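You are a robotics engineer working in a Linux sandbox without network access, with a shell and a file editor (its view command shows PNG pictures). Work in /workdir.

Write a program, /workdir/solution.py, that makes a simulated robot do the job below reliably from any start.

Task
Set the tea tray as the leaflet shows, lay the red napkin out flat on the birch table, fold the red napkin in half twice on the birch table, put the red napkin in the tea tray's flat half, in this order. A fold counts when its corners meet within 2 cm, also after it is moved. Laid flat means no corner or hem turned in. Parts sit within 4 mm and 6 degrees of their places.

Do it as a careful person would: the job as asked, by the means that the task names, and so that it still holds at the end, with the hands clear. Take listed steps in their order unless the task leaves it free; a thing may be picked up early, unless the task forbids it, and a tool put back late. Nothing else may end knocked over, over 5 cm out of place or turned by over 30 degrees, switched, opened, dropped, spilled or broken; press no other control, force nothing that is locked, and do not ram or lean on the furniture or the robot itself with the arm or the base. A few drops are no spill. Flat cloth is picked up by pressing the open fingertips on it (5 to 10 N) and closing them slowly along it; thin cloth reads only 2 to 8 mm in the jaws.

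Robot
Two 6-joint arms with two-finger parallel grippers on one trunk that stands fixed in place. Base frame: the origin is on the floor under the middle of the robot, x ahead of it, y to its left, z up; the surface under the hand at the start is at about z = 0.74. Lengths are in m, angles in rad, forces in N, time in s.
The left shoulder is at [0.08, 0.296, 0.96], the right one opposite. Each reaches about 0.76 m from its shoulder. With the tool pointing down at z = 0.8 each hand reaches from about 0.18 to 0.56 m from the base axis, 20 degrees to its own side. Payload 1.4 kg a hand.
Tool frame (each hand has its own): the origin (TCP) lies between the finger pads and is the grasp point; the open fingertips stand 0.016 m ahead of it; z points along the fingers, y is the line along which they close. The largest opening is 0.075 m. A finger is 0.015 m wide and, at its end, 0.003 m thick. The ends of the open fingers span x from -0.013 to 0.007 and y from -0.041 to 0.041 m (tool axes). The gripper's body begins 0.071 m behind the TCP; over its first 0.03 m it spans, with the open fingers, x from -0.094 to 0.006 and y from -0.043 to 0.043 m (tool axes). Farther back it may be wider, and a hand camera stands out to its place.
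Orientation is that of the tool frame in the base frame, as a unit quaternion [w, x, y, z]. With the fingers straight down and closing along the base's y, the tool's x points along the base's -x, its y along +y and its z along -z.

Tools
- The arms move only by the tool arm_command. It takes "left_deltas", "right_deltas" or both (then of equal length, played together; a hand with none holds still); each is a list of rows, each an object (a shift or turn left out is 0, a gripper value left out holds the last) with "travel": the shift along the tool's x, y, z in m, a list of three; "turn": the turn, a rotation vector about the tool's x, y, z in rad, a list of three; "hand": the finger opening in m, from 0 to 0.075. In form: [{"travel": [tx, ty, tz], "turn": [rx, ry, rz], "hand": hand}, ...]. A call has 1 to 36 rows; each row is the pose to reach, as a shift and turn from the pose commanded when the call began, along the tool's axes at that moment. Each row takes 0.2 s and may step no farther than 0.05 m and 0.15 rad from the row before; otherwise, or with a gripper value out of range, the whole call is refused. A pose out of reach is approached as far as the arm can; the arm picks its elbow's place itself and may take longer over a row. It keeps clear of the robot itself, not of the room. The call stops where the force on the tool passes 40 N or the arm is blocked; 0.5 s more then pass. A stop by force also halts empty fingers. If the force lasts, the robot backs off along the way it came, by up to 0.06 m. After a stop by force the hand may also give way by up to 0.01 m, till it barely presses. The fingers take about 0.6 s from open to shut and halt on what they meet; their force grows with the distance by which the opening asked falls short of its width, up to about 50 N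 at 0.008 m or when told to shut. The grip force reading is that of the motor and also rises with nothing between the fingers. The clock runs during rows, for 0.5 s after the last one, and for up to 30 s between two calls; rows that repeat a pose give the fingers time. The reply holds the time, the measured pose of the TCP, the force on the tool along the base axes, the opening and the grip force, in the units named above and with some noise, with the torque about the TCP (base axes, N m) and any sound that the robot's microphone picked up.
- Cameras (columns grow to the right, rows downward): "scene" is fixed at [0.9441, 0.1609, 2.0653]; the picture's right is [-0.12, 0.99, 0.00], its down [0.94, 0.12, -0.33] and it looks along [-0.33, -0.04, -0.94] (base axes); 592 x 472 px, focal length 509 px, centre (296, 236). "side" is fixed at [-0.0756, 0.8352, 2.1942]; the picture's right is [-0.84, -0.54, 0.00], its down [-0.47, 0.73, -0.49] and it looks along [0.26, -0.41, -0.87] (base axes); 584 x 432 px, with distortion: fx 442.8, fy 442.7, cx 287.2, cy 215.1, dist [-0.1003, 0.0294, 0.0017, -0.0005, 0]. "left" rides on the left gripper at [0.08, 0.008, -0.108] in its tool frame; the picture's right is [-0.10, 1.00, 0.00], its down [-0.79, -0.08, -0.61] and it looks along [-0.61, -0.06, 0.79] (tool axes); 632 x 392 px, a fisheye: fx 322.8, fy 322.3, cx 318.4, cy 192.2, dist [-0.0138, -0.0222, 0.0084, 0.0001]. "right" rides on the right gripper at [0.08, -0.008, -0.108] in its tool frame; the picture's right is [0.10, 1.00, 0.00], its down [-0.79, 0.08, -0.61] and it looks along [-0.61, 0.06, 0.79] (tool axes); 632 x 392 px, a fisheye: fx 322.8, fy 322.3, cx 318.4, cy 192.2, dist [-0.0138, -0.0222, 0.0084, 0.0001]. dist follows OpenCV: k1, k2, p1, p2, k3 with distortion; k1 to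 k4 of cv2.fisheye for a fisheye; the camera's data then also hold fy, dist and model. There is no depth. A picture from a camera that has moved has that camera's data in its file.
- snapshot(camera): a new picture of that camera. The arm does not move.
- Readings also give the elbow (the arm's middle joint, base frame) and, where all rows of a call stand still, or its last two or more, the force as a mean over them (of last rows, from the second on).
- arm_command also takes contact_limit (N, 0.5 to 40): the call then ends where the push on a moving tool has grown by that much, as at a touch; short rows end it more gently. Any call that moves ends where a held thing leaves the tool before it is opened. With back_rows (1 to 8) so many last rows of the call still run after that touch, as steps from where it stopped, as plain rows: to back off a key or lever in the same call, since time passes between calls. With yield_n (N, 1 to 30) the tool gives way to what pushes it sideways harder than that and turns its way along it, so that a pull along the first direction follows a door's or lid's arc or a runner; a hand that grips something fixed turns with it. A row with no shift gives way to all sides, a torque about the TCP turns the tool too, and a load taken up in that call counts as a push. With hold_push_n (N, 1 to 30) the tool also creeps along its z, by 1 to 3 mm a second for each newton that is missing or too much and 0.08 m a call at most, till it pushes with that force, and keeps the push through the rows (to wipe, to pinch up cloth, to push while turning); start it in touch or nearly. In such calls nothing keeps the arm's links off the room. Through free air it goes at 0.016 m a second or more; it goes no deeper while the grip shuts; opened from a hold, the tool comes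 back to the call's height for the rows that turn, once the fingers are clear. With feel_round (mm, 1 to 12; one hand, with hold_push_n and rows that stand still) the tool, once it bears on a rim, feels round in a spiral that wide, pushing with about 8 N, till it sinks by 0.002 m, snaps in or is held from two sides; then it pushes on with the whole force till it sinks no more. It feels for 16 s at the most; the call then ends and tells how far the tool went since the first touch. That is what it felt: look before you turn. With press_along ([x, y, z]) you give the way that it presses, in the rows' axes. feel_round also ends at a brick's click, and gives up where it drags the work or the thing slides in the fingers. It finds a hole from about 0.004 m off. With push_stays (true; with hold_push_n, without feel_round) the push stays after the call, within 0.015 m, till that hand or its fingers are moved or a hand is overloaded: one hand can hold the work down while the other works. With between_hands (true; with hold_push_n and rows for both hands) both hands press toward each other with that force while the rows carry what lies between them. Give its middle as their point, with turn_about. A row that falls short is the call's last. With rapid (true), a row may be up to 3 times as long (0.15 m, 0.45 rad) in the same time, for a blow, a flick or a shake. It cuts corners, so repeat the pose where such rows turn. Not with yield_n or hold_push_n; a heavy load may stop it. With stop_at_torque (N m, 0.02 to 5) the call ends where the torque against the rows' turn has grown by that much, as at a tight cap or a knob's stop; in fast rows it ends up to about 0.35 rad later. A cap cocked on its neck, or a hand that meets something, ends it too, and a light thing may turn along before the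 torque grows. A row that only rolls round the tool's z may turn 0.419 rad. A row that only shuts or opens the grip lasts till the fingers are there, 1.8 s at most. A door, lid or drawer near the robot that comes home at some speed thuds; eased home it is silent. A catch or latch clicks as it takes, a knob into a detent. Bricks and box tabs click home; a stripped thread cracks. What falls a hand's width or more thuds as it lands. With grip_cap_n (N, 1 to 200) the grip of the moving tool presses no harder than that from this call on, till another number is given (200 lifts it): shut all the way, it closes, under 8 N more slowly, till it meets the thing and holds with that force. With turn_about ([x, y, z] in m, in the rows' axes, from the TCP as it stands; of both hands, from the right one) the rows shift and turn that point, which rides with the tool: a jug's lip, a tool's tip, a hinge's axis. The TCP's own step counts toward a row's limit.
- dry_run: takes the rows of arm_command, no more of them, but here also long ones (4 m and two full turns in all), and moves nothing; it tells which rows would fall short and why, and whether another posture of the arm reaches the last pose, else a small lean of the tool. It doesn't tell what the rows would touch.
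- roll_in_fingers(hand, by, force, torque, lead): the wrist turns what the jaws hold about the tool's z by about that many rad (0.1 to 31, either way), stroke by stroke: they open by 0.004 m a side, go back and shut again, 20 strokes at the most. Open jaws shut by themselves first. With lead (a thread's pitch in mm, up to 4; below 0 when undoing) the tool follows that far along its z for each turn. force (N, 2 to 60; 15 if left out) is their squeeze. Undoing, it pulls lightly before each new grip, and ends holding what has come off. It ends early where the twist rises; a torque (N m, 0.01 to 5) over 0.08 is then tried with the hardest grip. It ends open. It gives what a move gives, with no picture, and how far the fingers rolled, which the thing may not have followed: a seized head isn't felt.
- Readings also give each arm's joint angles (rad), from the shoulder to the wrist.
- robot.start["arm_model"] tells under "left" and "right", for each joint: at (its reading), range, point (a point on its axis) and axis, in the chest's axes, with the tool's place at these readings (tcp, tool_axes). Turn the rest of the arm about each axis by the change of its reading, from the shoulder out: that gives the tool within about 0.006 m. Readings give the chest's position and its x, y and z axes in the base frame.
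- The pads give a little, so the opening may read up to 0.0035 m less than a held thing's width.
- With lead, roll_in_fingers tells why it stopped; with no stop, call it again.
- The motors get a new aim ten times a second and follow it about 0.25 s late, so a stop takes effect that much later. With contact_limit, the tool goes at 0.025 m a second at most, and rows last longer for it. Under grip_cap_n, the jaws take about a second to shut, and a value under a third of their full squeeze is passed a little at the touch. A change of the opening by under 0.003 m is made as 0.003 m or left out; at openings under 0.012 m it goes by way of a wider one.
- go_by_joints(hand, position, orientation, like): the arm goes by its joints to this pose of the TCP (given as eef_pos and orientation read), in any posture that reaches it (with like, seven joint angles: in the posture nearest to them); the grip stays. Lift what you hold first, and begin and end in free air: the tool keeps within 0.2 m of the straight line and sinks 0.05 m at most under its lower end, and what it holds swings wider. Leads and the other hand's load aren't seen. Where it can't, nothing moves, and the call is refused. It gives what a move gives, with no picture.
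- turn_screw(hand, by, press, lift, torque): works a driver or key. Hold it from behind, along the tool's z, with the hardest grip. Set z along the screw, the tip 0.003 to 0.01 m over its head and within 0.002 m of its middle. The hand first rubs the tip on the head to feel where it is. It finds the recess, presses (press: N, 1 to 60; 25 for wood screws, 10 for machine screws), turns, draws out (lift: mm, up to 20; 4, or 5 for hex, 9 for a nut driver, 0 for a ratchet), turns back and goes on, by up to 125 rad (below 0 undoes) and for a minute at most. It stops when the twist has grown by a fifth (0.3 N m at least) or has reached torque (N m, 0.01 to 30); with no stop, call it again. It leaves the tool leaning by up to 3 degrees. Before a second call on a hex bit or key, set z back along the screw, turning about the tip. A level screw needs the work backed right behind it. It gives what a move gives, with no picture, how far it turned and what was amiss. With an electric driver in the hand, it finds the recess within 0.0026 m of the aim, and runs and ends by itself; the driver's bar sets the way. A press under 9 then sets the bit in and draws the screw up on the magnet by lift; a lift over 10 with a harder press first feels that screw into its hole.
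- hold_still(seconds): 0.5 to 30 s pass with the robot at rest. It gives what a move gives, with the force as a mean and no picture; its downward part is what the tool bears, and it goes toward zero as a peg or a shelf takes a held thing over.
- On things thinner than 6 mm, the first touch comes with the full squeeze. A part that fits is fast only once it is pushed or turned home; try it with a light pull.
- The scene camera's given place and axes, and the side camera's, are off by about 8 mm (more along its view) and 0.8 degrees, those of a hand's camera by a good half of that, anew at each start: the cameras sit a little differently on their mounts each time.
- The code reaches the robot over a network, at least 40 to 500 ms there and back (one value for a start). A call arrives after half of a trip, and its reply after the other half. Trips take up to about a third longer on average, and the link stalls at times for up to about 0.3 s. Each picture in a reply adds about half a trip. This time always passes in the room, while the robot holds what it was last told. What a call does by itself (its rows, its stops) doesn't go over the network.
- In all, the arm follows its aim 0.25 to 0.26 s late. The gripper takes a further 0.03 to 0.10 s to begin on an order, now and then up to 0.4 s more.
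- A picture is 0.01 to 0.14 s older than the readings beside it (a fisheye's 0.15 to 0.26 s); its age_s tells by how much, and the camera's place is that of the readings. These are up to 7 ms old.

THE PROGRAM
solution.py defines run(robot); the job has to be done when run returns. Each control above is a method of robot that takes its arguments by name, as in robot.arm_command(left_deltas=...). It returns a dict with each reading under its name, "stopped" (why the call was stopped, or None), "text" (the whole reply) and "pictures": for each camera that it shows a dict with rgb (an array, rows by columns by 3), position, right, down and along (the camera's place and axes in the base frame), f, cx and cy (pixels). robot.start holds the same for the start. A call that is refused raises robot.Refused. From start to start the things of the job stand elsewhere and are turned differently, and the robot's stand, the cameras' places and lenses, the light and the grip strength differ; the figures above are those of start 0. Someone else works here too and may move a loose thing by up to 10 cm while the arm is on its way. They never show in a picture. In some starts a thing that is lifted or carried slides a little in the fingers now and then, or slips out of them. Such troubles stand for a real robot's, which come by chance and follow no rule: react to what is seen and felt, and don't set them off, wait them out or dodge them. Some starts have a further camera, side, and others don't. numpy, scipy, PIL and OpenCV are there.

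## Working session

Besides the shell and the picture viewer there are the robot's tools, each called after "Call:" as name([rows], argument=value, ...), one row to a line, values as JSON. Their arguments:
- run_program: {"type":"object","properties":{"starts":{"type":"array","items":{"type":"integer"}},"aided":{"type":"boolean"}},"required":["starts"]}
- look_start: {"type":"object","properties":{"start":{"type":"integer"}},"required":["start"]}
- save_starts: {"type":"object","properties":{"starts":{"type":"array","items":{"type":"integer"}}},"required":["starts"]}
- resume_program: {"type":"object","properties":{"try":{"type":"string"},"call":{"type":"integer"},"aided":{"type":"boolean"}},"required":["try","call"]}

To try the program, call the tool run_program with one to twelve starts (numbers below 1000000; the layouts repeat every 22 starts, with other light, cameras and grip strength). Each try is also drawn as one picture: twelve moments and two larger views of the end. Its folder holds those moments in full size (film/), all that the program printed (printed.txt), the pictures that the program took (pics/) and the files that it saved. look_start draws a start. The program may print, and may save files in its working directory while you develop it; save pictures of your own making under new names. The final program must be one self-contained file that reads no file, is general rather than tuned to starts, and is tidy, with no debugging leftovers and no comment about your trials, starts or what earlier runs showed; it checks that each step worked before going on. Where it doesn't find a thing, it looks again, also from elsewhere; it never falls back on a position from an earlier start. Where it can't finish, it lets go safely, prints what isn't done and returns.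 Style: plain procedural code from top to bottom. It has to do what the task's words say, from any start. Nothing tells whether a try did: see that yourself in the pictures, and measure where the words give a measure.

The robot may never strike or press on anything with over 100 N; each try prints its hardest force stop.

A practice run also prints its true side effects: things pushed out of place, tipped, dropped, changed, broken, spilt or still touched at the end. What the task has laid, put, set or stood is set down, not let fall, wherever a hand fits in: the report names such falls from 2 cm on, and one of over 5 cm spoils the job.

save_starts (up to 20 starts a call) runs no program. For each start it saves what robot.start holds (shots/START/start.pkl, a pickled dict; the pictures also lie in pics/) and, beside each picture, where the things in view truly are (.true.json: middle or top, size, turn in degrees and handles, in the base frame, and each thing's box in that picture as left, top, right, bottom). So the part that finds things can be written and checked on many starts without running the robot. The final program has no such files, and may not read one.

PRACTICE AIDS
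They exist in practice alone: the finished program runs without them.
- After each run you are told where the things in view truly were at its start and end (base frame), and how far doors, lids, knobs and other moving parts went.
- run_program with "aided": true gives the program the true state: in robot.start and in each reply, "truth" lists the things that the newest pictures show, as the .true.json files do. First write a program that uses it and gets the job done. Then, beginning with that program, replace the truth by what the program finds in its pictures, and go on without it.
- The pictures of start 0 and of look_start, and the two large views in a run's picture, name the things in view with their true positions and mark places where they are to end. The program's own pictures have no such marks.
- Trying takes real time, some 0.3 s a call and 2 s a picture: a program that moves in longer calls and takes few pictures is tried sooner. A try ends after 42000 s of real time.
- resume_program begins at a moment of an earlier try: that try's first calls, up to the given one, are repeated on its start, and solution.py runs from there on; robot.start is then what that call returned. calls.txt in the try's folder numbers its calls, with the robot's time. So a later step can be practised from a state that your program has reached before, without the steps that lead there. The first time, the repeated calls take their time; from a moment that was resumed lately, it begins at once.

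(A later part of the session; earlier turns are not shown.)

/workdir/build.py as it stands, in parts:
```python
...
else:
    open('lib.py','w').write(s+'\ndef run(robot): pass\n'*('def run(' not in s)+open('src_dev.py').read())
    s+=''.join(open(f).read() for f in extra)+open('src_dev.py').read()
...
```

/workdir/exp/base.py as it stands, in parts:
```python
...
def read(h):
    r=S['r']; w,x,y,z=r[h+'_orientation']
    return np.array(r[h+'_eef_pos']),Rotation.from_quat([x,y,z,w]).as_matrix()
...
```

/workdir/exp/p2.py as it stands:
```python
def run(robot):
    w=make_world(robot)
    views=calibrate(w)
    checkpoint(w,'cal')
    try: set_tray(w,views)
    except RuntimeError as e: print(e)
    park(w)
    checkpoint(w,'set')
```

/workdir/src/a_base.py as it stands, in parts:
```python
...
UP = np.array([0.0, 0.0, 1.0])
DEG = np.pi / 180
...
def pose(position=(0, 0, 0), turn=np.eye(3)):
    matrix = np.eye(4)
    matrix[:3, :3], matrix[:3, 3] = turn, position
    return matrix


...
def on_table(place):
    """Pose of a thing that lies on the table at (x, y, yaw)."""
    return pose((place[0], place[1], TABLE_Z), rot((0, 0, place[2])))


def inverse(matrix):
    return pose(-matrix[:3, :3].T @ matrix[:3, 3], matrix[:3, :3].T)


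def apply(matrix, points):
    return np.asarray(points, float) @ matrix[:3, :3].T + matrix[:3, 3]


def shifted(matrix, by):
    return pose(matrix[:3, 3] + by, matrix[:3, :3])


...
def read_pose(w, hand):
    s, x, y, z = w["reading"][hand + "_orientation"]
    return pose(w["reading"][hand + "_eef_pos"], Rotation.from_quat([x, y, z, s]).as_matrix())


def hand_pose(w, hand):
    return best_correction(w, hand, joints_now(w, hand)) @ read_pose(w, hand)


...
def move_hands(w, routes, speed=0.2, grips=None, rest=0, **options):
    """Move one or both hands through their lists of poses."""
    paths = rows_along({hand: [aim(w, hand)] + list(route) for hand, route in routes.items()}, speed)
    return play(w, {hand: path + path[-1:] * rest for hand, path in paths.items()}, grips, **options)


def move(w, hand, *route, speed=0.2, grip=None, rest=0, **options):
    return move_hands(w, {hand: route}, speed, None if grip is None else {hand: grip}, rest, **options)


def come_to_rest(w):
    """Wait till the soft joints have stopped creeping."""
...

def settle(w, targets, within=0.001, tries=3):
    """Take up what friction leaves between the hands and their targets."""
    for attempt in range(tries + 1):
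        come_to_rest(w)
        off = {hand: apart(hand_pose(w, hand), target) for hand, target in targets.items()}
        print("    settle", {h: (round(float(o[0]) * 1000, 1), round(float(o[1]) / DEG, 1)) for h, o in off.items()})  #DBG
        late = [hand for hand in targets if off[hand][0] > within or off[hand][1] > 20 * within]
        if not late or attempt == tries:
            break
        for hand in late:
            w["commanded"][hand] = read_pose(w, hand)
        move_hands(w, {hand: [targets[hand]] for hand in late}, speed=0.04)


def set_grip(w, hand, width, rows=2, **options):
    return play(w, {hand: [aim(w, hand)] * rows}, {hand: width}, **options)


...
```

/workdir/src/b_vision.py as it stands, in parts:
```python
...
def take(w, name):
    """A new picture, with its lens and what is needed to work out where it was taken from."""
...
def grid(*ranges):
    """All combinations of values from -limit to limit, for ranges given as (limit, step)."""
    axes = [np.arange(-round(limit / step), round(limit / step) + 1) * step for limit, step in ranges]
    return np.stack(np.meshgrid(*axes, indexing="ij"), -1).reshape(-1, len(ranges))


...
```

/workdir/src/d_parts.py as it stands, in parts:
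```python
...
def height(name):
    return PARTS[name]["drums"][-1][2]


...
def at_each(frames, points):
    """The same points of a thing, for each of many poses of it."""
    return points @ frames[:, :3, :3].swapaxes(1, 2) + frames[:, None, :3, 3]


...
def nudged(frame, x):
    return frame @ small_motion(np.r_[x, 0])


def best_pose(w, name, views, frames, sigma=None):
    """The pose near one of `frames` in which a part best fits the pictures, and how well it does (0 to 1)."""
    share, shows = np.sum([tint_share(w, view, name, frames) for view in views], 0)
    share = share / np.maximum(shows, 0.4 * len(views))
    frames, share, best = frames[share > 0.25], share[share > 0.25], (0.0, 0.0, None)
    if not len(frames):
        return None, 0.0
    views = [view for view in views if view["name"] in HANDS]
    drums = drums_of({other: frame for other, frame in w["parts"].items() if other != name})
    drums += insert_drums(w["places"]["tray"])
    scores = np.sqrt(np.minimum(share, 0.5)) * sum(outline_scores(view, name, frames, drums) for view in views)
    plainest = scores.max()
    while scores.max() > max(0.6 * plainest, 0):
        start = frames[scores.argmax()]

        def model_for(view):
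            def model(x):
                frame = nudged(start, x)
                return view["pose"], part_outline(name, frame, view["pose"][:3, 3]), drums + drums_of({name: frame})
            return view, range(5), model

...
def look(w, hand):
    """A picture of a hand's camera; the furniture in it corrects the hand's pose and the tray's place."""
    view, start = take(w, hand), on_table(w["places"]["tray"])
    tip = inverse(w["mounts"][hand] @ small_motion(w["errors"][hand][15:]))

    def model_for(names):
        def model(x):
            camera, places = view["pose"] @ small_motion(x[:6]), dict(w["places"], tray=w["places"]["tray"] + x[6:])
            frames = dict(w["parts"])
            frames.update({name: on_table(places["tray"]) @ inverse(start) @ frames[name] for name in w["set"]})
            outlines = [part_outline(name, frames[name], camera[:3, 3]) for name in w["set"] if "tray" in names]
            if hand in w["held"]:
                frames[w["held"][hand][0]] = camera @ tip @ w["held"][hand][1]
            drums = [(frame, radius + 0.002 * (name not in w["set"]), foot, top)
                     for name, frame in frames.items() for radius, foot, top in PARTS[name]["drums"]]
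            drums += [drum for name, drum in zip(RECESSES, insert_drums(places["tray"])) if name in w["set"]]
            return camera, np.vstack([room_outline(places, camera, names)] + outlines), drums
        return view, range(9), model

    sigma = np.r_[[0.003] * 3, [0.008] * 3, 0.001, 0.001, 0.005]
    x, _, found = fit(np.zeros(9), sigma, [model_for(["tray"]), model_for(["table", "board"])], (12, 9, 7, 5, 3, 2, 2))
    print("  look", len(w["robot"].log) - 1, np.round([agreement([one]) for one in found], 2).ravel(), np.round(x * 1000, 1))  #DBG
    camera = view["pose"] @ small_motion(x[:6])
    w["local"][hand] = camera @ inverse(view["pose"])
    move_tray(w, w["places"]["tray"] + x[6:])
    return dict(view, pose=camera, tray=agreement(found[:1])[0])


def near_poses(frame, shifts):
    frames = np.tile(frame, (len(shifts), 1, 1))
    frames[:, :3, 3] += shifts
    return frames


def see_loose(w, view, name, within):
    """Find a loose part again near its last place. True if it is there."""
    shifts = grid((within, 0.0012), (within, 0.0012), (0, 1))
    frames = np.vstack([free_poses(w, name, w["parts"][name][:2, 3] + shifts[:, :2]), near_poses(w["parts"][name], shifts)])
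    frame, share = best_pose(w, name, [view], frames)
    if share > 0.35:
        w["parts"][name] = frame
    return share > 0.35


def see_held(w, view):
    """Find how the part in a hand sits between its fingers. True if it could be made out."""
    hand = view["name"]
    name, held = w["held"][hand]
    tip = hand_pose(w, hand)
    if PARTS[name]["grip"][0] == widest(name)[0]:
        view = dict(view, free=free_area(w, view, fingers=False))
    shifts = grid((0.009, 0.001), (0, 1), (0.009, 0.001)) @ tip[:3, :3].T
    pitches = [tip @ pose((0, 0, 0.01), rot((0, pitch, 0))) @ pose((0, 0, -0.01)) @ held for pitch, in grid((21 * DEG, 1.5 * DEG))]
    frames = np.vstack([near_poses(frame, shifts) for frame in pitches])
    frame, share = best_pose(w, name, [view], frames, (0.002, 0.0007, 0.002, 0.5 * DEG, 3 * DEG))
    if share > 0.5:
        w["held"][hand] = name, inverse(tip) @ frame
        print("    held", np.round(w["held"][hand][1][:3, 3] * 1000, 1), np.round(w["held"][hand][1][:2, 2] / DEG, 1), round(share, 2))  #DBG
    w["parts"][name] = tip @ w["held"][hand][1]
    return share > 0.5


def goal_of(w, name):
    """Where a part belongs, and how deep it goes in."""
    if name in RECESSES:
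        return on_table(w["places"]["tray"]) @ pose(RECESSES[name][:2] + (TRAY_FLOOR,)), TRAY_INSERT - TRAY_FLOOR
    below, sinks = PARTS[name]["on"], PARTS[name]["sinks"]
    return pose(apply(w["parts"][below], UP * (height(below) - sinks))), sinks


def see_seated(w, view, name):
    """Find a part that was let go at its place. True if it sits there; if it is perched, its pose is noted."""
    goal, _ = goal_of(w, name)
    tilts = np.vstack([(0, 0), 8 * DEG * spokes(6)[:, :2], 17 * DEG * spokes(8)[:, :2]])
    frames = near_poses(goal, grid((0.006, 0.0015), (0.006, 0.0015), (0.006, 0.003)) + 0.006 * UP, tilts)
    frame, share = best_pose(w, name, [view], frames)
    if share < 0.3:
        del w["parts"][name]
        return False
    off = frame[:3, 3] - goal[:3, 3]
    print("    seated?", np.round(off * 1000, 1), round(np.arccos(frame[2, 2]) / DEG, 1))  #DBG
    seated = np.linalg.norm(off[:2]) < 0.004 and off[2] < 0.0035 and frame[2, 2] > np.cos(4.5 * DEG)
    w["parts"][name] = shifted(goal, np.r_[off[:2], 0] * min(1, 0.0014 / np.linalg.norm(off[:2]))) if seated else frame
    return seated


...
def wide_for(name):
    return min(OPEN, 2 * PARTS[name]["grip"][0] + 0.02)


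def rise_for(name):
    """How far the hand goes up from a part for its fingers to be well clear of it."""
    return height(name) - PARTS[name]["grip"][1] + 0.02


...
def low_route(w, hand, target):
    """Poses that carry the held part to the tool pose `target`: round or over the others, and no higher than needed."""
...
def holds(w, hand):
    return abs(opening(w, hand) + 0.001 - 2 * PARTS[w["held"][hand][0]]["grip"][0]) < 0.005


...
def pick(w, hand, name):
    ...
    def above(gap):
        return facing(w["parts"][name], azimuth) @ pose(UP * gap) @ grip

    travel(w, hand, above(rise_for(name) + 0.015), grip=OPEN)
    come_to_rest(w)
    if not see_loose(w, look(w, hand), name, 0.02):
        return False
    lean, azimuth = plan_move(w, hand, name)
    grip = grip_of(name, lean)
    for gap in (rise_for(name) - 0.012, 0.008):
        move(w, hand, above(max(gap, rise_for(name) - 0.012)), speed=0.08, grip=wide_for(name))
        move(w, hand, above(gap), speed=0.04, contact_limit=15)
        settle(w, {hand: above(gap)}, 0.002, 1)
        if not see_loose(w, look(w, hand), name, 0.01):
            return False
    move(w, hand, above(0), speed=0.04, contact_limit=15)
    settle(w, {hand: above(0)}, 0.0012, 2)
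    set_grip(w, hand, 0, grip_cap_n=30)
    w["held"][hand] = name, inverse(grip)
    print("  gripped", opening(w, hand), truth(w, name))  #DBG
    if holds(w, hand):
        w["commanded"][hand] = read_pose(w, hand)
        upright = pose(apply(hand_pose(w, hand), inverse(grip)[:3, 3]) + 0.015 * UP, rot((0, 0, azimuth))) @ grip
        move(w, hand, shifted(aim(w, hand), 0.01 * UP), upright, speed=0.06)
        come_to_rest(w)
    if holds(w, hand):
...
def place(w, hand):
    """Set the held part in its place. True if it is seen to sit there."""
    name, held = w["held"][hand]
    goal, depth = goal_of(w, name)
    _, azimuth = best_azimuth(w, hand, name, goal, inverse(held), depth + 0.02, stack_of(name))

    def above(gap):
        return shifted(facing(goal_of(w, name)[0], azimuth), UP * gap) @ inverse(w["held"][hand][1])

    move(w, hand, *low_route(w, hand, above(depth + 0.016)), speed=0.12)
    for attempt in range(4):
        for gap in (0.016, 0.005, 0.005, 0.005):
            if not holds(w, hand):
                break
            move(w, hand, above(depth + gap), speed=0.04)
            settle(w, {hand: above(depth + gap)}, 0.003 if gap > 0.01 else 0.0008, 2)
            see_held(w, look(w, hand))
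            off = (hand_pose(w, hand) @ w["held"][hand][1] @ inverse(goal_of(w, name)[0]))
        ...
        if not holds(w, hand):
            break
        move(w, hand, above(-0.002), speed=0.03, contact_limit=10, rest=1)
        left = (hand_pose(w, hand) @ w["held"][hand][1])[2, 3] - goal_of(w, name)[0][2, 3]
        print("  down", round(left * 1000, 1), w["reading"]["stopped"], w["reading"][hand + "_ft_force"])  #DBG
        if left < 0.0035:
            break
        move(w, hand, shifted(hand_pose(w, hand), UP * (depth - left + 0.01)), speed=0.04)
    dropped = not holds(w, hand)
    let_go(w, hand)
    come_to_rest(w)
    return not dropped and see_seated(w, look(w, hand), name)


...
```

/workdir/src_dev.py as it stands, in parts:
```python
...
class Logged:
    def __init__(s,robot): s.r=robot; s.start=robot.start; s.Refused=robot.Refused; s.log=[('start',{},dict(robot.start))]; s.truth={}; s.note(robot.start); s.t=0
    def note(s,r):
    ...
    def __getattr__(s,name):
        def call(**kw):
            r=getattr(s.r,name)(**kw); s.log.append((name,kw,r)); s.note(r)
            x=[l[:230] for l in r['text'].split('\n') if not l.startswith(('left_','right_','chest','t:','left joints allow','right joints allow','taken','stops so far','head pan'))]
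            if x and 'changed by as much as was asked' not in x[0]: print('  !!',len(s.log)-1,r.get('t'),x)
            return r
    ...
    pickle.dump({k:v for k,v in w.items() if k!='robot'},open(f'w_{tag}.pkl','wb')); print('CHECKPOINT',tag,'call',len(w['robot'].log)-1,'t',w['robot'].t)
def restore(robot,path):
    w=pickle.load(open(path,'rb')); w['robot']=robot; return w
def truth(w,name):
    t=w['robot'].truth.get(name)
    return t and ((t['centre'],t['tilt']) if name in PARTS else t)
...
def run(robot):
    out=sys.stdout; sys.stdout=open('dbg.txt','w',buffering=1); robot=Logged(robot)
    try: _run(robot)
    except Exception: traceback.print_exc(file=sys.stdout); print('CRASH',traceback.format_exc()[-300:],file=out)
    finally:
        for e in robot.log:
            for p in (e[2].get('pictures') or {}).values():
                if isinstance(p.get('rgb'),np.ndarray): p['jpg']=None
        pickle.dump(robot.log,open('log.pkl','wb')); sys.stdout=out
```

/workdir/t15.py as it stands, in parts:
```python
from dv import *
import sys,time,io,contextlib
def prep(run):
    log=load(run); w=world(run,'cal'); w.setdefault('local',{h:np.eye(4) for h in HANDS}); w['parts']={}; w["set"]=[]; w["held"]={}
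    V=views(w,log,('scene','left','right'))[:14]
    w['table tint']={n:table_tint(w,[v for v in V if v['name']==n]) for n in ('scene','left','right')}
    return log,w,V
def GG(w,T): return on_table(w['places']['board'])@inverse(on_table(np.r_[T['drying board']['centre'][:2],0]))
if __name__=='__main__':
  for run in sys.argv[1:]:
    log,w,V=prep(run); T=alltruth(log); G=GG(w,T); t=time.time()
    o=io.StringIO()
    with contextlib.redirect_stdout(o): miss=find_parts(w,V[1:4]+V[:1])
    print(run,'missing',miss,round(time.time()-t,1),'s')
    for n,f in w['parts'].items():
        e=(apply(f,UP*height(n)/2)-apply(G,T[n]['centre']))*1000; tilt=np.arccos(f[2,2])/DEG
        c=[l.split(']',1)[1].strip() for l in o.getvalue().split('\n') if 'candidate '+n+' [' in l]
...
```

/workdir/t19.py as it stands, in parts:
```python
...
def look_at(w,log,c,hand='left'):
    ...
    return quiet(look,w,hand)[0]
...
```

```bash
cd /workdir
python3 - <<'EOF'
s=open('src/a_base.py').read()
a=s.index('def settle('); b=s.index('def set_grip(')
s=s[:a]+'''def step_to(w, targets, speed=0.04, **options):
    """A short move from where the hands have truly got to, which takes up what friction has left; then a rest."""
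    for hand in targets:
        w["commanded"][hand] = read_pose(w, hand)
    done = move_hands(w, {hand: [target] for hand, target in targets.items()}, speed, **options)
    come_to_rest(w)
    print("    step", {h: np.round((hand_pose(w, h)[:3, 3] - t[:3, 3]) * 1000, 1).tolist() for h, t in targets.items()})  #DBG
    return done


'''+s[b:]
open('src/a_base.py','w').write(s)

s=open('src/d_parts.py').read()
s=s.replace('''def best_pose(w, name, views, frames, sigma=None):
    """The pose near one of `frames` in which a part best fits the pictures, and how well it does (0 to 1)."""''','''def best_pose(w, name, views, frames, sigma=None, expected=None):
    """The pose near one of `frames` in which a part best fits the pictures, and how well it does (0 to 1)."""''')
s=s.replace('''    plainest = scores.max()
''','''    if expected is not None:
        ends = np.array([(0, 0, 0), UP * height(name)])
        scores *= 1 - np.minimum(np.linalg.norm(at_each(frames, ends) - apply(expected, ends), axis=2).max(1) * 25, 0.12)
    plainest = scores.max()
''')
s=s.replace('''    frame, share = best_pose(w, name, [view], frames)
    if share > 0.35:
        w["parts"][name] = frame
    return share > 0.35''','''    frame, share = best_pose(w, name, [view], frames, expected=w["parts"][name])
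    if share > 0.35:
        w["parts"][name] = frame
        print("    loose", np.round(apply(frame, UP * height(name) / 2), 4), round(np.arccos(frame[2, 2]) / DEG, 1), round(share, 2), truth(w, name))  #DBG
    return share > 0.35''')
s=s.replace('''grid((0.009, 0.001), (0, 1), (0.009, 0.001)) @''','''grid((0.009, 0.001), (0.001, 0.001), (0.009, 0.001)) @''')
s=s.replace('''0.5 * DEG, 3 * DEG))
    if share > 0.5:''','''0.5 * DEG, 3 * DEG), tip @ held)
    if share > 0.45:''').replace("return share > 0.5","return share > 0.45")
a=s.index('    tilts = np.vstack([(0, 0), 8'); b=s.index('    if share < 0.3:')
s=s[:a]+'''    middle, tilts = pose(UP * height(name) / 2), grid((20 * DEG, 4 * DEG), (20 * DEG, 4 * DEG))
    shifts = grid((0.006, 0.0015), (0.006, 0.0015), (0.006, 0.002)) + 0.004 * UP
    frames = np.vstack([near_poses(nudged(goal @ middle, np.r_[0, 0, 0, tilt]) @ inverse(middle), shifts)
                        for tilt in tilts[np.linalg.norm(tilts, axis=1) < 21 * DEG]])
    frame, share = best_pose(w, name, [view], frames, expected=goal)
'''+s[b:]
s=s.replace('''round(np.arccos(frame[2, 2]) / DEG, 1))  #DBG
    seated''','''round(np.arccos(frame[2, 2]) / DEG, 1), round(share, 2), truth(w, name))  #DBG
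    seated''')
a=s.index('    for gap in (rise_for(name) - 0.012, 0.008):'); b=s.index('    set_grip(w, hand, 0, grip_cap_n=30)')
s=s[:a]+'''    move(w, hand, above(rise_for(name)), speed=0.08, grip=wide_for(name))
    come_to_rest(w)
    for gap in (rise_for(name) - 0.012, 0.006):
        step_to(w, {hand: above(gap)}, contact_limit=15)
        if not see_loose(w, look(w, hand), name, 0.01):
            return False
    step_to(w, {hand: above(0)}, contact_limit=15)
'''+s[b:]
a=s.index('    move(w, hand, *low_route('); b=s.index('    dropped = not holds')
s=s[:a]+'''    move(w, hand, *low_route(w, hand, above(depth + 0.026)), speed=0.12)
    for attempt in range(4):
        come_to_rest(w)
        for gap in (0.026, 0.017, 0.011, 0.007, 0.004, 0.002):
            if not holds(w, hand):
                break
            if gap < 0.02:
                step_to(w, {hand: above(depth + gap)})
            see_held(w, look(w, hand))
            off = w["parts"][name][:3, 3] - goal_of(w, name)[0][:3, 3]
            print("  over", np.round(off * 1000, 1), round(np.arccos(w["parts"][name][2, 2]) / DEG, 1), truth(w, name))  #DBG
            if gap < 0.01 and np.linalg.norm(off[:2]) < 0.001:
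                break
        if not holds(w, hand):
            break
        step_to(w, {hand: above(-0.002)}, contact_limit=10)
        left = (hand_pose(w, hand) @ w["held"][hand][1])[2, 3] - goal_of(w, name)[0][2, 3]
        print("  down", round(left * 1000, 1), w["reading"][hand + "_ft_force"])  #DBG
        if left < 0.0035:
            break
        move(w, hand, shifted(hand_pose(w, hand), UP * (depth - left + 0.03)), speed=0.06)
'''+s[b:]
s=s.replace('''    view, start = take(w, hand), on_table(w["places"]["tray"])
''','''    remember(w)  #DBG
    view, start = take(w, hand), on_table(w["places"]["tray"])
''')
open('src/d_parts.py','w').write(s)
s=open('src_dev.py').read()
s=s.replace("def restore(","def remember(w):\n    if hasattr(w['robot'],'states'): w['robot'].states[len(w['robot'].log)]=pickle.dumps({k:v for k,v in w.items() if k not in('robot','reading')})\ndef restore(")
s=s.replace("s.truth={};","s.truth={}; s.states={};")
s=s.replace("pickle.dump(robot.log,open('log.pkl','wb'));","pickle.dump(robot.log,open('log.pkl','wb')); pickle.dump(robot.states,open('states.pkl','wb'));")
s=s.replace("    t=w['robot'].truth.get(name)","    t=getattr(w['robot'],'truth',{}).get(name)")
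s=s.replace("if x and 'changed by as much as was asked' not in x[0]: print('  !!',len(s.log)-1,r.get('t'),x)","if x: print('  !!',len(s.log)-1,r.get('t'),x[0][:32]+' (contact)' if 'changed by as much as was asked' in x[0] else x)")
open('src_dev.py','w').write(s)
EOF
./build.py exp/p2.py; cat > t21.py <<'EOF'
from t19 import *
for run,c,name in (('011_start6',97,'mint tea tin'),('011_start6',166,'mint tea tin'),('011_start12',90,'mint tea tin')):
    log,w,V=prep(run); w['parts']={name:np.eye(4)}
    v=look_at(w,log,c); t=time.time(); print(see_seated(w,v,name),time.time()-t,[(t['centre'],t['tilt']) for t in log[c][2]['truth'] if t['name']==name])
EOF
python3 t21.py; (python3 t15.py 010_start{3,4,6,7,9} > o1.txt & python3 t15.py 010_start{12,1} 008_start{0,2,7,18} > o2.txt; wait; cat o1.txt o2.txt | cut -c1-45)
```

```text
    candidate mint tea tin [0.666 0.478 0.748] 12 36.2 0.65 [ 0.85 68.  ] [-3.1 -0.3  1.5  5.8 13.1]
    candidate mint tea tin [0.659 0.476 0.75 ] 13 32.0 0.67 [ 0.85 70.  ] [  2.1   0.6  -0.1   4.6 -45.2]
    candidate mint tea tin [0.668 0.48  0.748] 16 28.1 0.67 [ 0.67 52.  ] [ -1.7  -1.3   0.2 -24.   45.2]
    candidate mint tea tin [0.66  0.48  0.752] 16 28.0 0.66 [ 0.8 66. ] [  1.8  -3.2  -1.6 -57.8  13.9]
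    seated? [1.4 4.2 4. ] 12.4 0.85 None
False 0.6749222278594971 [([0.663, 0.468, 0.78], 13)]
    candidate mint tea tin [0.655 0.474 0.748] 16 33.3 0.66 [ 0.84 66.  ] [  0.1  -1.1   1.2  -2.8 -24.6]
    candidate mint tea tin [0.65  0.473 0.752] 16 31.4 0.67 [ 0.77 64.  ] [  1.9  -0.   -0.5  -9.6 -17.6]
    candidate mint tea tin [0.661 0.474 0.746] 12 29.5 0.66 [ 0.79 59.  ] [ -0.   -1.3  -0.1 -16.7  25.5]
    candidate mint tea tin [0.664 0.473 0.753] 4 26.7 0.66 [ 0.52 47.  ] [ 0.8  0.7 -0.2  2.4  2.3]
    seated? [-6.4  0.5  4.3] 14.6 0.84 None
False 0.6591956615447998 [([0.661, 0.471, 0.78], 14)]
    candidate mint tea tin [0.611 0.436 0.754] 16 28.8 0.66 [ 0.49 49.  ] [ 1.3  1.4 -0.  20.4 13.7]
    candidate mint tea tin [0.609 0.438 0.755] 20 27.0 0.63 [ 0.57 56.  ] [  4.8   0.5  -0.4 -12.2 -34.8]
    candidate mint tea tin [0.617 0.44  0.751] 6 25.5 0.76 [ 0.49 39.  ] [ 1.1  0.1 -0.2 -6.8  6.3]
    candidate mint tea tin [0.615 0.438 0.751] 8 25.2 0.78 [ 0.52 41.  ] [  1.9   1.5  -0.2  36.9 -37.3]
    seated? [ 0.2 -0.8  7.8] 18.0 0.57 None
False 0.748286247253418 [([0.615, 0.433, 0.781], 17)]
010_start3 missing [] 6.0 s
010_start4 missing [] 6.0 s
010_start6 missing [] 6.3 s
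   sugar pot lid [ 0.6 -2.1 -1.5] 19 22 ['18 
010_start7 missing [] 6.0 s
   tea cup [ 0.6  2.4 -1.2] 0 0 ['0 113.4 0.7
   sugar pot lid [-0.2 -2.2 -1.6] 18 19 ['18 
010_start9 missing [] 4.8 s
   tea cup [ 0.9  2.4 -0.7] 0 0 ['0 105.5 0.6
010_start12 missing [] 6.1 s
   tea cup [ 1.7  4.7 -0.8] 12 14 ['11 92.8 0
   sugar pot lid [-1.1 -1.9 -0.4] 17 21 ['18 
010_start1 missing [] 5.7 s
   tea cup [ 0.4  4.4 -1.8] 0 0 ['0 100.5 0.7
008_start0 missing [] 6.1 s
   mint tea tin [-0.2 -2.4 -1.2] 0 0 ['0 93.5
   sugar pot lid [-0.7 -3.8 -0.1] 0 0 ['0 68.
   sugar pot [ 0.1 -3.2 -0.5] 1 0 ['0 148.6 0
008_start2 missing [] 5.9 s
   sugar pot lid [ 0.7 -2.9 -1.3] 0 0 ['0 68.
   sugar pot [ 0.3 -2.3 -1.1] 0 0 ['0 118.3 0
008_start7 missing [] 5.4 s
   tea cup [ 0.8  3.9 -0.8] 0 0 ['0 109.1 0.7
008_start18 missing [] 5.0 s
```

Call:
run_program(starts=[1,6,7,12], aided=true)

```text
start 1: the program ran to its end; ended at 689 s after 474 calls; force stops 0; side effects: none; picture: runs/012_start1/film.png
truly, at the start (base frame, m): wooden tea tray middle [0.597, 0.328, 0.751], turned -90.0 degrees; tea cup middle [0.407, 0.533, 0.784], turned 14.0 degrees; mint tea tin middle [0.441, 0.246, 0.778], turned -9.0 degrees; sugar pot middle [0.429, 0.168, 0.77], turned 73.0 degrees; tea infuser middle [0.415, 0.41, 0.775], turned -90.0 degrees; cup lid middle [0.415, 0.32, 0.763], turned -90.0 degrees; sugar pot lid middle [0.392, 0.089, 0.757], turned -18.0 degrees; red napkin middle [0.475, -0.276, 0.756], its own corners [[0.496, -0.175, 0.761], [0.502, -0.27, 0.741], [0.552, -0.415, 0.761], [0.412, -0.248, 0.741]], 36% lying open; birch table top [0.73, 0.12, 0.74], turned -90.0 degrees; tea tray's flat half top [0.598, 0.251, 0.745], turned -90.0 degrees; drying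 board middle [0.415, 0.29, 0.744], turned -90.0 degrees
truly, at the end (base frame, m): wooden tea tray middle [0.598, 0.328, 0.751], turned -90.0 degrees; tea cup middle [0.544, 0.432, 0.781], turned -1.0 degrees; mint tea tin middle [0.651, 0.467, 0.775], turned 15.0 degrees; sugar pot middle [0.648, 0.389, 0.767], turned 101.0 degrees; tea infuser middle [0.545, 0.432, 0.8], turned -90.0 degrees; cup lid middle [0.545, 0.432, 0.835], turned -79.0 degrees; sugar pot lid middle [0.649, 0.389, 0.791], turned 22.0 degrees; red napkin middle [0.475, -0.276, 0.756], its own corners [[0.496, -0.175, 0.761], [0.502, -0.27, 0.741], [0.552, -0.415, 0.761], [0.412, -0.248, 0.741]], 36% lying open; birch table top [0.73, 0.12, 0.74], turned -90.0 degrees; tea tray's flat half top [0.598, 0.251, 0.745], turned -90.0 degrees; moisture meter middle [0.35, -0.667, 0.91], turned 90.0 degrees; copper watering jug middle [0.138, -0.731, 0.962], turned -70.0 degrees; drying board middle [0.415, 0.29, 0.744], turned -90.0 degrees; soaking bowl middle [-0.07, -0.68, 0.928], turned 90.0 degrees; seed jar lid middle [0.01, -0.85, 0.984], turned 90.0 degrees; seed jar middle [0.01, -0.85, 0.944], turned 90.0 degrees

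start 6: the program ran to its end; ended at 567 s after 391 calls; force stops 0; side effects: none; picture: runs/012_start6/film.png
truly, at the start (base frame, m): wooden tea tray middle [0.61, 0.33, 0.751], turned -90.0 degrees; tea cup middle [0.418, 0.569, 0.784], turned 83.0 degrees; mint tea tin middle [0.469, 0.303, 0.775], turned 174.0 degrees; sugar pot middle [0.415, 0.204, 0.77], turned -90.0 degrees; tea infuser middle [0.383, 0.462, 0.775], turned -169.0 degrees; cup lid middle [0.362, 0.288, 0.76], turned -29.0 degrees; sugar pot lid middle [0.367, 0.085, 0.754], turned -91.0 degrees; red napkin middle [0.483, -0.254, 0.759], its own corners [[0.546, -0.15, 0.754], [0.512, -0.265, 0.741], [0.498, -0.401, 0.766], [0.389, -0.182, 0.741]], 32% lying open; birch table top [0.73, 0.17, 0.74], turned -90.0 degrees; tea tray's flat half top [0.61, 0.254, 0.745], turned -90.0 degrees; drying board middle [0.415, 0.34, 0.744], turned -90.0 degrees
truly, at the end (base frame, m): wooden tea tray middle [0.61, 0.33, 0.751], turned -90.0 degrees; tea cup middle [0.418, 0.569, 0.784], turned 83.0 degrees; mint tea tin middle [0.664, 0.469, 0.775], turned -170.0 degrees; sugar pot middle [0.663, 0.391, 0.767], turned -70.0 degrees; tea infuser middle [0.383, 0.462, 0.775], turned -169.0 degrees; cup lid middle [0.362, 0.288, 0.76], turned -29.0 degrees; sugar pot lid middle [0.623, 0.335, 0.759], turned -139.0 degrees; red napkin middle [0.483, -0.254, 0.759], its own corners [[0.546, -0.15, 0.754], [0.512, -0.265, 0.741], [0.498, -0.401, 0.766], [0.389, -0.182, 0.741]], 32% lying open; birch table top [0.73, 0.17, 0.74], turned -90.0 degrees; tea tray's flat half top [0.61, 0.254, 0.745], turned -90.0 degrees; moisture meter middle [0.35, -0.617, 0.91], turned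 90.0 degrees; copper watering jug middle [0.138, -0.681, 0.962], turned -70.0 degrees; drying board middle [0.415, 0.34, 0.744], turned -90.0 degrees; soaking bowl middle [-0.07, -0.63, 0.928], turned 90.0 degrees; seed jar lid middle [0.01, -0.8, 0.984], turned 90.0 degrees; seed jar middle [0.01, -0.8, 0.944], turned 90.0 degrees

start 7: the program ran to its end; ended at 705 s after 428 calls; force stops 0; side effects: none; picture: runs/012_start7/film.png
truly, at the start (base frame, m): wooden tea tray middle [0.664, 0.275, 0.751], turned -96.0 degrees; tea cup middle [0.444, 0.467, 0.784], turned -176.0 degrees; mint tea tin middle [0.41, 0.175, 0.775], turned -36.0 degrees; sugar pot middle [0.465, 0.104, 0.77], turned -90.0 degrees; tea infuser middle [0.406, 0.366, 0.771], turned 122.0 degrees; cup lid middle [0.468, 0.256, 0.763], turned -102.0 degrees; sugar pot lid middle [0.448, -0.021, 0.754], turned 94.0 degrees; red napkin middle [0.521, -0.326, 0.76], its own corners [[0.564, -0.221, 0.749], [0.545, -0.319, 0.741], [0.541, -0.467, 0.778], [0.465, -0.267, 0.741]], 32% lying open; birch table top [0.78, 0.07, 0.74], turned -90.0 degrees; tea tray's flat half top [0.656, 0.199, 0.745], turned -96.0 degrees; drying board middle [0.465, 0.24, 0.744], turned -90.0 degrees
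truly, at the end (base frame, m): wooden tea tray middle [0.665, 0.275, 0.751], turned -96.0 degrees; tea cup middle [0.623, 0.384, 0.781], turned 169.0 degrees; mint tea tin middle [0.73, 0.407, 0.775], turned 50.0 degrees; sugar pot middle [0.723, 0.33, 0.767], turned -62.0 degrees; tea infuser middle [0.623, 0.384, 0.8], turned 120.0 degrees; cup lid middle [0.624, 0.385, 0.835], turned -87.0 degrees; sugar pot lid middle [0.723, 0.33, 0.791], turned -179.0 degrees; red napkin middle [0.521, -0.326, 0.76], its own corners [[0.564, -0.221, 0.749], [0.545, -0.319, 0.741], [0.541, -0.467, 0.778], [0.465, -0.267, 0.741]], 32% lying open; birch table top [0.78, 0.07, 0.74], turned -90.0 degrees; tea tray's flat half top [0.656, 0.199, 0.745], turned -96.0 degrees; moisture meter middle [0.4, -0.717, 0.91], turned 90.0 degrees; copper watering jug middle [0.188, -0.781, 0.962], turned -70.0 degrees; soaking bowl middle [-0.02, -0.73, 0.928], turned 90.0 degrees; drying board middle [0.465, 0.24, 0.744], turned -90.0 degrees

start 12: the program ran to its end; ended at 248 s after 149 calls; force stops 0; side effects: none; picture: runs/012_start12/film.png
truly, at the start (base frame, m): wooden tea tray middle [0.563, 0.294, 0.751], turned -92.0 degrees; tea cup middle [0.416, 0.553, 0.781], turned -53.0 degrees; mint tea tin middle [0.342, 0.226, 0.778], turned -7.0 degrees; sugar pot middle [0.313, 0.157, 0.767], turned -17.0 degrees; tea infuser middle [0.391, 0.425, 0.775], turned 56.0 degrees; cup lid middle [0.365, 0.32, 0.763], turned -90.0 degrees; sugar pot lid middle [0.315, 0.083, 0.754], turned 167.0 degrees; red napkin middle [0.453, -0.321, 0.757], its own corners [[0.495, -0.205, 0.766], [0.474, -0.309, 0.741], [0.489, -0.489, 0.741], [0.329, -0.26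, 0.741]], 38% lying open; birch table top [0.68, 0.12, 0.74], turned -90.0 degrees; tea tray's flat half top [0.56, 0.218, 0.745], turned -92.0 degrees; drying board middle [0.365, 0.29, 0.744], turned -90.0 degrees
truly, at the end (base frame, m): wooden tea tray middle [0.563, 0.294, 0.751], turned -92.0 degrees; tea cup middle [0.416, 0.553, 0.781], turned -53.0 degrees; mint tea tin middle [0.619, 0.431, 0.775], turned 49.0 degrees; sugar pot middle [0.313, 0.157, 0.767], turned -17.0 degrees; tea infuser middle [0.391, 0.425, 0.775], turned 56.0 degrees; cup lid middle [0.365, 0.32, 0.763], turned -90.0 degrees; sugar pot lid middle [0.315, 0.083, 0.754], turned 167.0 degrees; red napkin middle [0.453, -0.321, 0.757], its own corners [[0.495, -0.205, 0.766], [0.474, -0.309, 0.741], [0.489, -0.489, 0.741], [0.329, -0.26, 0.741]], 38% lying open; birch table top [0.68, 0.12, 0.74], turned -90.0 degrees; tea tray's flat half top [0.56, 0.218, 0.745], turned -92.0 degrees; moisture meter middle [0.3, -0.667, 0.91], turned 90.0 degrees; copper watering jug middle [0.088, -0.731, 0.962], turned -70.0 degrees; drying board middle [0.365, 0.29, 0.744], turned -90.0 degrees; soaking bowl middle [-0.12, -0.68, 0.928], turned 90.0 degrees; seedling tray middle [0.57, -0.71, 0.934], turned 90.0 degrees
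```

```bash
cd /workdir && f(){ sed -n '/CHECKPOINT cal/,$p' runs/$1/dbg.txt | grep -vE "candidate|step|look " | cut -c1-120; }; f 012_start1 | grep -vE "held|loose" ; echo; f 012_start6 | sed -n '/== sugar pot lid/,$p' | head -50; echo;  sed -n '/== sugar pot/,$p' runs/012_start12/dbg.txt | cut -c1-130 | grep -v "candidate [tcm]" | head -30
```

```text
CHECKPOINT cal call 31 t 64.0
== mint tea tin 64.0
  plan mint tea tin 1.03 [35. -8.]
  plan mint tea tin 1.03 [35. -8.]
  gripped 0.0475 ([0.442, 0.248, 0.778], 0)
  over [ 4.9 -1.7 49. ] 1.2 ([0.654, 0.466, 0.824], 2)
  over [-3.6 -2.6 25.9] 0.9 ([0.646, 0.465, 0.801], 0)
  over [-1.1  0.1 17.8] 0.5 ([0.648, 0.468, 0.793], 0)
  over [-0.3  1.6 13.2] 0.2 ([0.649, 0.469, 0.788], 1)
  over [-0.5  1.5 13.4] 0.1 ([0.649, 0.469, 0.788], 1)
  over [ 0.5  1.5 13.1] 0.2 ([0.65, 0.469, 0.788], 1)
  !! 78 142.9 stopped in row 3 (left hand): th (contact)
  down 9.4 [2.8, 0.8, 1.3]
  over [ 0.4  0.1 31.9] 1.7 ([0.651, 0.468, 0.807], 1)
  over [-5.  -1.4 25.7] 1.3 ([0.645, 0.467, 0.801], 1)
  over [ 0.  -0.1 22.4] 0.3 ([0.649, 0.468, 0.797], 1)
  over [ 2.6  0.6 21.6] 0.6 ([0.651, 0.468, 0.797], 1)
  over [ 0.5  0.7 12.6] 0.2 ([0.65, 0.468, 0.788], 1)
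  !! 102 173.5 stopped in row 3 (left hand): th (contact)
  down 0.5 [8.2, 3.6, 0.9]
    seated? [ 0.9 -1.2 -0.5] 0.1 0.8 ([0.651, 0.467, 0.775], 0)
  SET ([0.651, 0.467, 0.775], 0)
== sugar pot 180.5
  plan sugar pot 0.27 [ 30. -20.]
  plan sugar pot 0.27 [ 30. -20.]
  gripped 0.041 ([0.43, 0.168, 0.77], 0)
  over [ 5.5  2.3 51.1] 1.6 ([0.655, 0.391, 0.817], 1)
  over [-5.2 -0.1 22.9] 1.4 ([0.645, 0.389, 0.79], 2)
  over [ 0.7 -0.5 19.3] 0.5 ([0.65, 0.388, 0.786], 1)
  over [-2.5 -0.7 11.4] 0.7 ([0.647, 0.388, 0.778], 1)
  over [ 1.4  0.2 12.1] 0.5 ([0.65, 0.389, 0.779], 0)
  over [ 6.3  1.  17.7] 1.4 ([0.654, 0.39, 0.785], 1)
  !! 157 249.3 stopped in row 3 (left hand): th (contact)
  down 12.5 [1.9, 0.8, -0.7]
  over [-2.4 -0.6 31.4] 1.3 ([0.647, 0.388, 0.798], 2)
  over [-4.8 -1.1 24. ] 1.3 ([0.644, 0.388, 0.791], 2)
  over [-0.4 -0.4 20. ] 0.2 ([0.649, 0.388, 0.787], 1)
  over [ 0.9 -0.3 19.7] 0.4 ([0.649, 0.388, 0.787], 1)
  !! 177 274.4 stopped in row 4 (left hand): th (contact)
  down 2.7 [12.1, 1.6, -2.4]
    seated? [-1.2 -0.3 -0.4] 0.4 0.75 ([0.648, 0.388, 0.767], 0)
  SET ([0.648, 0.388, 0.767], 0)
== sugar pot lid 283.8
  plan sugar pot lid 0.68 [ 30. -32.]
  plan sugar pot lid 0.73 [ 30. -33.]
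  gripped 0.0414 ([0.391, 0.088, 0.757], 0)
  over [ 1.6 -1.5 37.5] 0.8 ([0.65, 0.387, 0.828], 1)
  over [-2.6 -0.4 27.1] 0.6 ([0.646, 0.388, 0.817], 1)
  over [-1.4 -0.2 18.2] 1.0 ([0.647, 0.388, 0.808], 1)
  over [-0.1 -0.3  9. ] 0.7 ([0.648, 0.388, 0.799], 1)
  !! 225 344.8 stopped in row 3 (left hand): th (contact)
  down 10.4 [-6.6, -0.8, 0.1]
  over [ 8.9  0.6 36.9] 2.6 ([0.655, 0.389, 0.828], 3)
  over [ 0.2 -0.7 33.1] 1.2 ([0.648, 0.388, 0.824], 1)
  over [-0.1 -0.2 19.9] 1.6 ([0.649, 0.388, 0.81], 0)
  over [-4.7 -1.3  3.4] 9.1 ([0.643, 0.388, 0.798], 0)
  over [ 0.5  0.  11.5] 8.3 ([0.645, 0.388, 0.802], 8)
  !! 248 375.2 stopped in row 3 (left hand): th (contact)
  down 14.8 [10.0, 1.9, -2.3]
  over [ 8.9  1.5 42.7] 10.5 ([0.655, 0.39, 0.833], 10)
  over [ 0.7  0.3 32.8] 0.4 ([0.648, 0.389, 0.824], 0)
  over [-5.1 -0.3 19.5] 2.7 ([0.644, 0.388, 0.81], 2)
  over [-0.6  0.6  9.1] 0.6 ([0.647, 0.389, 0.799], 0)
  !! 267 400.5 stopped in row 3 (left hand): th (contact)
  down 4.7 [12.9, 1.8, -1.8]
  over [ 1.7  0.3 35.9] 0.5 ([0.65, 0.389, 0.826], 2)
  over [-2.8 -0.2 30.8] 0.7 ([0.647, 0.389, 0.821], 1)
  over [ 0.   0.2 20. ] 0.5 ([0.649, 0.389, 0.81], 2)
  over [ 0.1  0.4 15.3] 0.4 ([0.65, 0.389, 0.805], 2)
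  !! 287 426.8 stopped in row 4 (left hand): th (contact)
  down 1.2 [-12.2, -2.6, 0.9]
    seated? [1.9 0.2 0.2] 4.0 0.61 ([0.649, 0.389, 0.791], 0)
  SET ([0.649, 0.389, 0.791], 0)
== tea cup 436.0
  plan tea cup 1.1 [15. 35.]
  plan tea cup 1.1 [15. 35.]
  gripped 0.0555 ([0.407, 0.533, 0.784], 0)
  over [-0.2 -0.2 40.1] 0.9 ([0.543, 0.431, 0.821], 0)
  over [ 1.5  1.3 26.5] 0.1 ([0.546, 0.433, 0.808], 1)
  over [-5.9 -0.  18. ] 1.2 ([0.539, 0.431, 0.8], 2)
  over [ 0.2  0.3 15.3] 0.2 ([0.544, 0.432, 0.796], 1)
  down 0.1 [-0.6, -0.5, 1.1]
    seated? [ 1.   0.8 -0.4] 0.4 0.7 ([0.546, 0.432, 0.781], 0)
  SET ([0.546, 0.432, 0.781], 0)
== tea infuser 501.2
  plan tea infuser 1.1 [15. 18.]
  plan tea infuser 1.1 [15. 18.]
  gripped 0.0566 ([0.415, 0.41, 0.775], 0)
  over [ 5.1  1.2 77.3] 1.1 ([0.549, 0.433, 0.88], 0)
  over [-5.7 -2.5 52.5] 0.9 ([0.539, 0.43, 0.855], 2)
  over [ 5.4  1.4 60.1] 0.9 ([0.549, 0.433, 0.863], 0)
  over [-3.9 -0.9 44.1] 0.5 ([0.541, 0.431, 0.847], 2)
  over [ 3.7  1.5 51.3] 0.7 ([0.548, 0.433, 0.854], 1)
  over [-5.4 -1.3 40.8] 1.4 ([0.54, 0.431, 0.844], 3)
  down -1.7 [-3.9, -1.0, 0.3]
    seated? [-2.7  0.1 -1.4] 0.1 0.86 ([0.544, 0.433, 0.8], 0)
  SET ([0.544, 0.433, 0.8], 0)
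== cup lid 574.6
  plan cup lid 1.1 [15.  3.]
  plan cup lid 1.1 [15.  3.]
  gripped 0.0171 ([0.416, 0.318, 0.763], 0)
  over [ 4.1  1.  39. ] 0.6 ([0.547, 0.433, 0.876], 3)
  over [-5.7 -1.2 19.7] 0.9 ([0.539, 0.431, 0.858], 1)
  over [ 1.1  0.7 21.4] 0.6 ([0.545, 0.433, 0.859], 2)
  over [ 1.3  0.6 16.1] 1.0 ([0.545, 0.433, 0.855], 2)
  over [ 2.1  0.9 11.7] 0.2 ([0.546, 0.433, 0.85], 2)
  over [-6.  -1.3  4.8] 2.6 ([0.54, 0.431, 0.842], 0)
  !! 440 641.9 stopped in row 3 (left hand): th (contact)
  down 4.6 [-9.8, -2.2, 0.3]
  over [-5.  -1.3 34.4] 1.1 ([0.54, 0.431, 0.871], 1)
  over [-2.3 -0.6 28. ] 0.5 ([0.543, 0.432, 0.865], 2)
  over [-0.1 -0.9 14.4] 0.4 ([0.544, 0.431, 0.852], 2)
  over [ 4.6  0.2 17.1] 1.0 ([0.549, 0.433, 0.855], 3)
  over [-2.4 -1.6  9.8] 0.6 ([0.542, 0.431, 0.848], 1)
  over [-1.2 -1.1 10.1] 0.4 ([0.543, 0.431, 0.848], 1)
  down -0.7 [-1.3, -0.3, 3.3]
    seated? [ 0.2 -0.8 -1.6] 2.4 0.62 ([0.545, 0.432, 0.835], 0)
  SET ([0.545, 0.432, 0.835], 0)
CHECKPOINT set call 474 t 689.2

== sugar pot lid 363.5
  plan sugar pot lid 0.63 [  35. -125.]
  !! 248 367.9 ["left hand out of reach, approached as far as the arm can: row 5 (row 5: the arm can't take that pose fr
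== sugar pot lid 370.4
== sugar pot lid 383.7
  plan sugar pot lid 0.59 [  35. -125.]
    loose [0.3647 0.0865 0.7523] 21.7 0.79 ([0.367, 0.085, 0.754], 22)
  plan sugar pot lid 0.33 [  35. -125.]
    loose [0.3656 0.0863 0.7525] 21.4 0.73 ([0.367, 0.085, 0.754], 22)
    loose [0.3651 0.0867 0.7535] 23.9 0.65 ([0.367, 0.085, 0.754], 22)
  gripped 0.0421 ([0.37, 0.083, 0.754], 22)
    held [ 9.2  0.3 26.3] [-26.1   0. ] 0.45
  !! 283 430.8 ['left hand out of reach, approached as far as the arm can: row 21 (row 21: the arm is stretched; short b
  over [-8.8 -6.4 26.3] 0.8 ([0.649, 0.383, 0.817], 11)
  !! 287 435.8 ['left hand out of reach, approached as far as the arm can: row 2 (row 2: the arm is stretched; short by 
  over [-9.4 -6.  24.9] 0.6 ([0.649, 0.384, 0.816], 11)
  !! 290 439.5 ['left hand out of reach, approached as far as the arm can: row 2 (row 2: the arm is stretched; short by 
    held [10.1  0.4 26.2] [-21.    0.1] 0.46
  over [-9.9 -5.8 23.6] 6.1 ([0.649, 0.384, 0.815], 11)
  !! 293 443.0 ['left hand out of reach, approached as far as the arm can: row 1 (row 1: the arm is stretched; short by 
    held [10.   0.5 25.6] [-20.2   0.1] 0.46
  over [-10.1  -5.8  24. ] 7.0 ([0.649, 0.384, 0.815], 11)
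  !! 296 446.6 ['left hand out of reach, approached as far as the arm can: row 2 (row 2: the arm is stretched; short by 
  over [-12.4  -5.6  20.5] 6.5 ([0.647, 0.384, 0.812], 12)
  !! 300 451.3 ['left hand out of reach, approached as far as the arm can: row 1 (row 1: the arm is stretched; short by 
    held [11.6  0.3 23.8] [-22.4   0.1] 0.46
  over [-13.8  -6.1  22.2] 4.2 ([0.648, 0.384, 0.813], 12)
  !! 303 454.9 ['left hand out of reach, approached as far as the arm can: row 2 (row 2: the arm is stretched; short by 
  down 20.0 [-6.5, -1.3, 1.7]
  !! 306 458.8 ["left hand out of reach, approached as far as the arm can: row 3 (row 3: the arm can't take that pose fr
    held [12.   0.2 23.7] [-22.8   0.1] 0.49
  over [-16.8  -6.   26.1] 3.3 ([0.645, 0.384, 0.817], 12)
  !! 310 463.7 ['left hand out of reach, approached as far as the arm can: row 2 (row 2: the arm is stretched; short by 
  over [-19.1  -6.2  26.6] 2.8 ([0.643, 0.384, 0.817], 12)
  !! 313 467.2 ['left hand out of reach, approached as far as the arm can: row 1 (row 1: the arm is stretched; short by 
  over [-19.1  -6.1  27.1] 2.9 ([0.643, 0.384, 0.817], 12)
  !! 316 470.9 ['left hand out of reach, approached as far as the arm can: row 2 (row 2: the arm is stretched; short by 
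    held [ 9.5  0.1 23.9] [-18.2   0.1] 0.47
  over [-14.9  -4.7  32.8] 8.6 ([0.645, 0.385, 0.822], 12)
  !! 319 474.3 ["left hand out of reach, approached as far as the arm can: row 1 (row 1: the arm can't take that pose fr
    held [ 9.   0.  24.2] [-15.8   0.1] 0.48
  over [-13.2  -4.4  32.4] 11.3 ([0.646, 0.385, 0.822], 11)
  !! 323 479.3 ['left hand out of reach, approached as far as the arm can: row 2 (row 2: the arm is stretched; short by 
    held [ 8.3  0.5 24.5] [-14.    0.2] 0.45
  over [-12.9  -4.1  31.8] 13.0 ([0.645, 0.385, 0.821], 11)
  !! 327 484.0 ['left hand out of reach, approached as far as the arm can: row 1 (row 1: the arm is stretched; short by 
  down 30.8 [-6.0, -1.4, 1.2]
    held [ 9.   0.4 24.2] [-15.8   0.2] 0.48
  over [-13.9  -4.   36.3] 11.3 ([0.645, 0.386, 0.826], 11)
  !! 334 492.2 ["left hand out of reach, approached as far as the arm can: row 1 (row 1: the arm can't take that pose fr

== sugar pot 162.7
  plan sugar pot 0.3 [ 20. -74.]
  look 107 [ 0.96 27.    0.71 52.  ] [ -3.2  -2.3  -3.7   0.5  -7.1 -13.5   0.3  -0.8   1. ]
    candidate sugar pot [0.316 0.158 0.746] 18 63.1 0.75 [  0.83 108.  ] [  0.2   0.    0.9 -13.1 -26.4]
    loose [0.308  0.1586 0.7678] 20.0 0.83 ([0.313, 0.157, 0.767], 20)
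  plan sugar pot 0.3 [ 20. -74.]
    step {'left': [1.8, -1.1, 0.5]}
  look 113 [ 0.96 26.    0.56 31.  ] [ -5.   -4.2   0.9   6.4 -10.2 -10.5   0.2  -0.1  -0.2]
    candidate sugar pot [0.318 0.158 0.747] 20 51.7 0.71 [  0.79 102.  ] [  0.3  -2.4  -2.6  -4.1 -10.6]
    candidate sugar pot [0.323 0.158 0.748] 25 35.3 0.74 [ 0.43 55.  ] [-0.5 -0.2  0.3 -6.4 -4.3]
    loose [0.3112 0.156  0.765 ] 20.9 0.79 ([0.313, 0.157, 0.767], 20)
    step {'left': [-1.1, 0.9, -0.9]}
  look 117 [ 0.46 13.    0.06  3.  ] [ 2.7  1.4  1.3 -4.9  2.9  1.3  0.   0.2 -0.1]
    candidate sugar pot [0.325 0.149 0.748] 0 15.1 0.67 [ 0.24 29.  ] [ 0.1 -0.1 -0.5  0.1  0.1]
    candidate sugar pot [0.319 0.151 0.748] 0 12.6 0.55 [ 0.22 29.  ] [ 0.  -0.5  0.8 -0.2 -1.8]
== sugar pot 183.7
  look 121 [ 0.88 83.    0.71 90.  ] [-1.2 -0.1 -1.2 -4.   3.3 -3.1 -1.2 -0.4 -1.7]
  look 123 [  0.85  39.     0.86 137.  ] [-0.9 -0.9 -0.1 -1.   1.4  3.7 -0.4 -0.  -0.7]
  look 125 [  0.83 242.     0.69  82.  ] [ 0.8  0.8  0.2  1.6 -1.7  3.3  0.1  0.3 -1. ]
    candidate sugar pot lid [0.311 0.085 0.745] 18 99.7 0.98 [  0.78 168.  ] [ 1.6  0.2  0.4 16.  10.4]
    candidate sugar pot lid [0.308 0.082 0.74 ] 0 94.0 0.96 [  0.71 152.  ] [ 0.9  0.9 -0.  -0.6 -0.1]
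    candidate sugar pot [0.316 0.16  0.746] 19 178.5 0.94 [  0.91 354.  ] [-0.4 -1.1  1.3 -5.5 -1.7]
    candidate sugar pot [0.31  0.16  0.745] 15 141.2 0.92 [  0.91 354.  ] [  5.4  -1.    0.8  -3.9 -61. ]
    candidate sugar pot [0.313 0.154 0.746] 17 125.4 0.93 [  0.91 353.  ] [  2.4   4.7   1.   -8.9 -34. ]
== sugar pot 198.5
  plan sugar pot 0.3 [ 20. -74.]
  look 129 [ 0.97 28.    0.72 52.  ] [ -3.2  -2.5  -2.4   0.7 -10.5  -9.4   0.7  -0.5   2.5]
    candidate sugar pot [0.315 0.159 0.747] 19 65.8 0.74 [  0.84 109.  ] [  0.4  -0.4  -0.5  -0.9 -26.2]
    loose [0.3081 0.1583 0.7676] 20.4 0.84 ([0.313, 0.157, 0.767], 20)
  plan sugar pot 0.3 [ 20. -74.]
```

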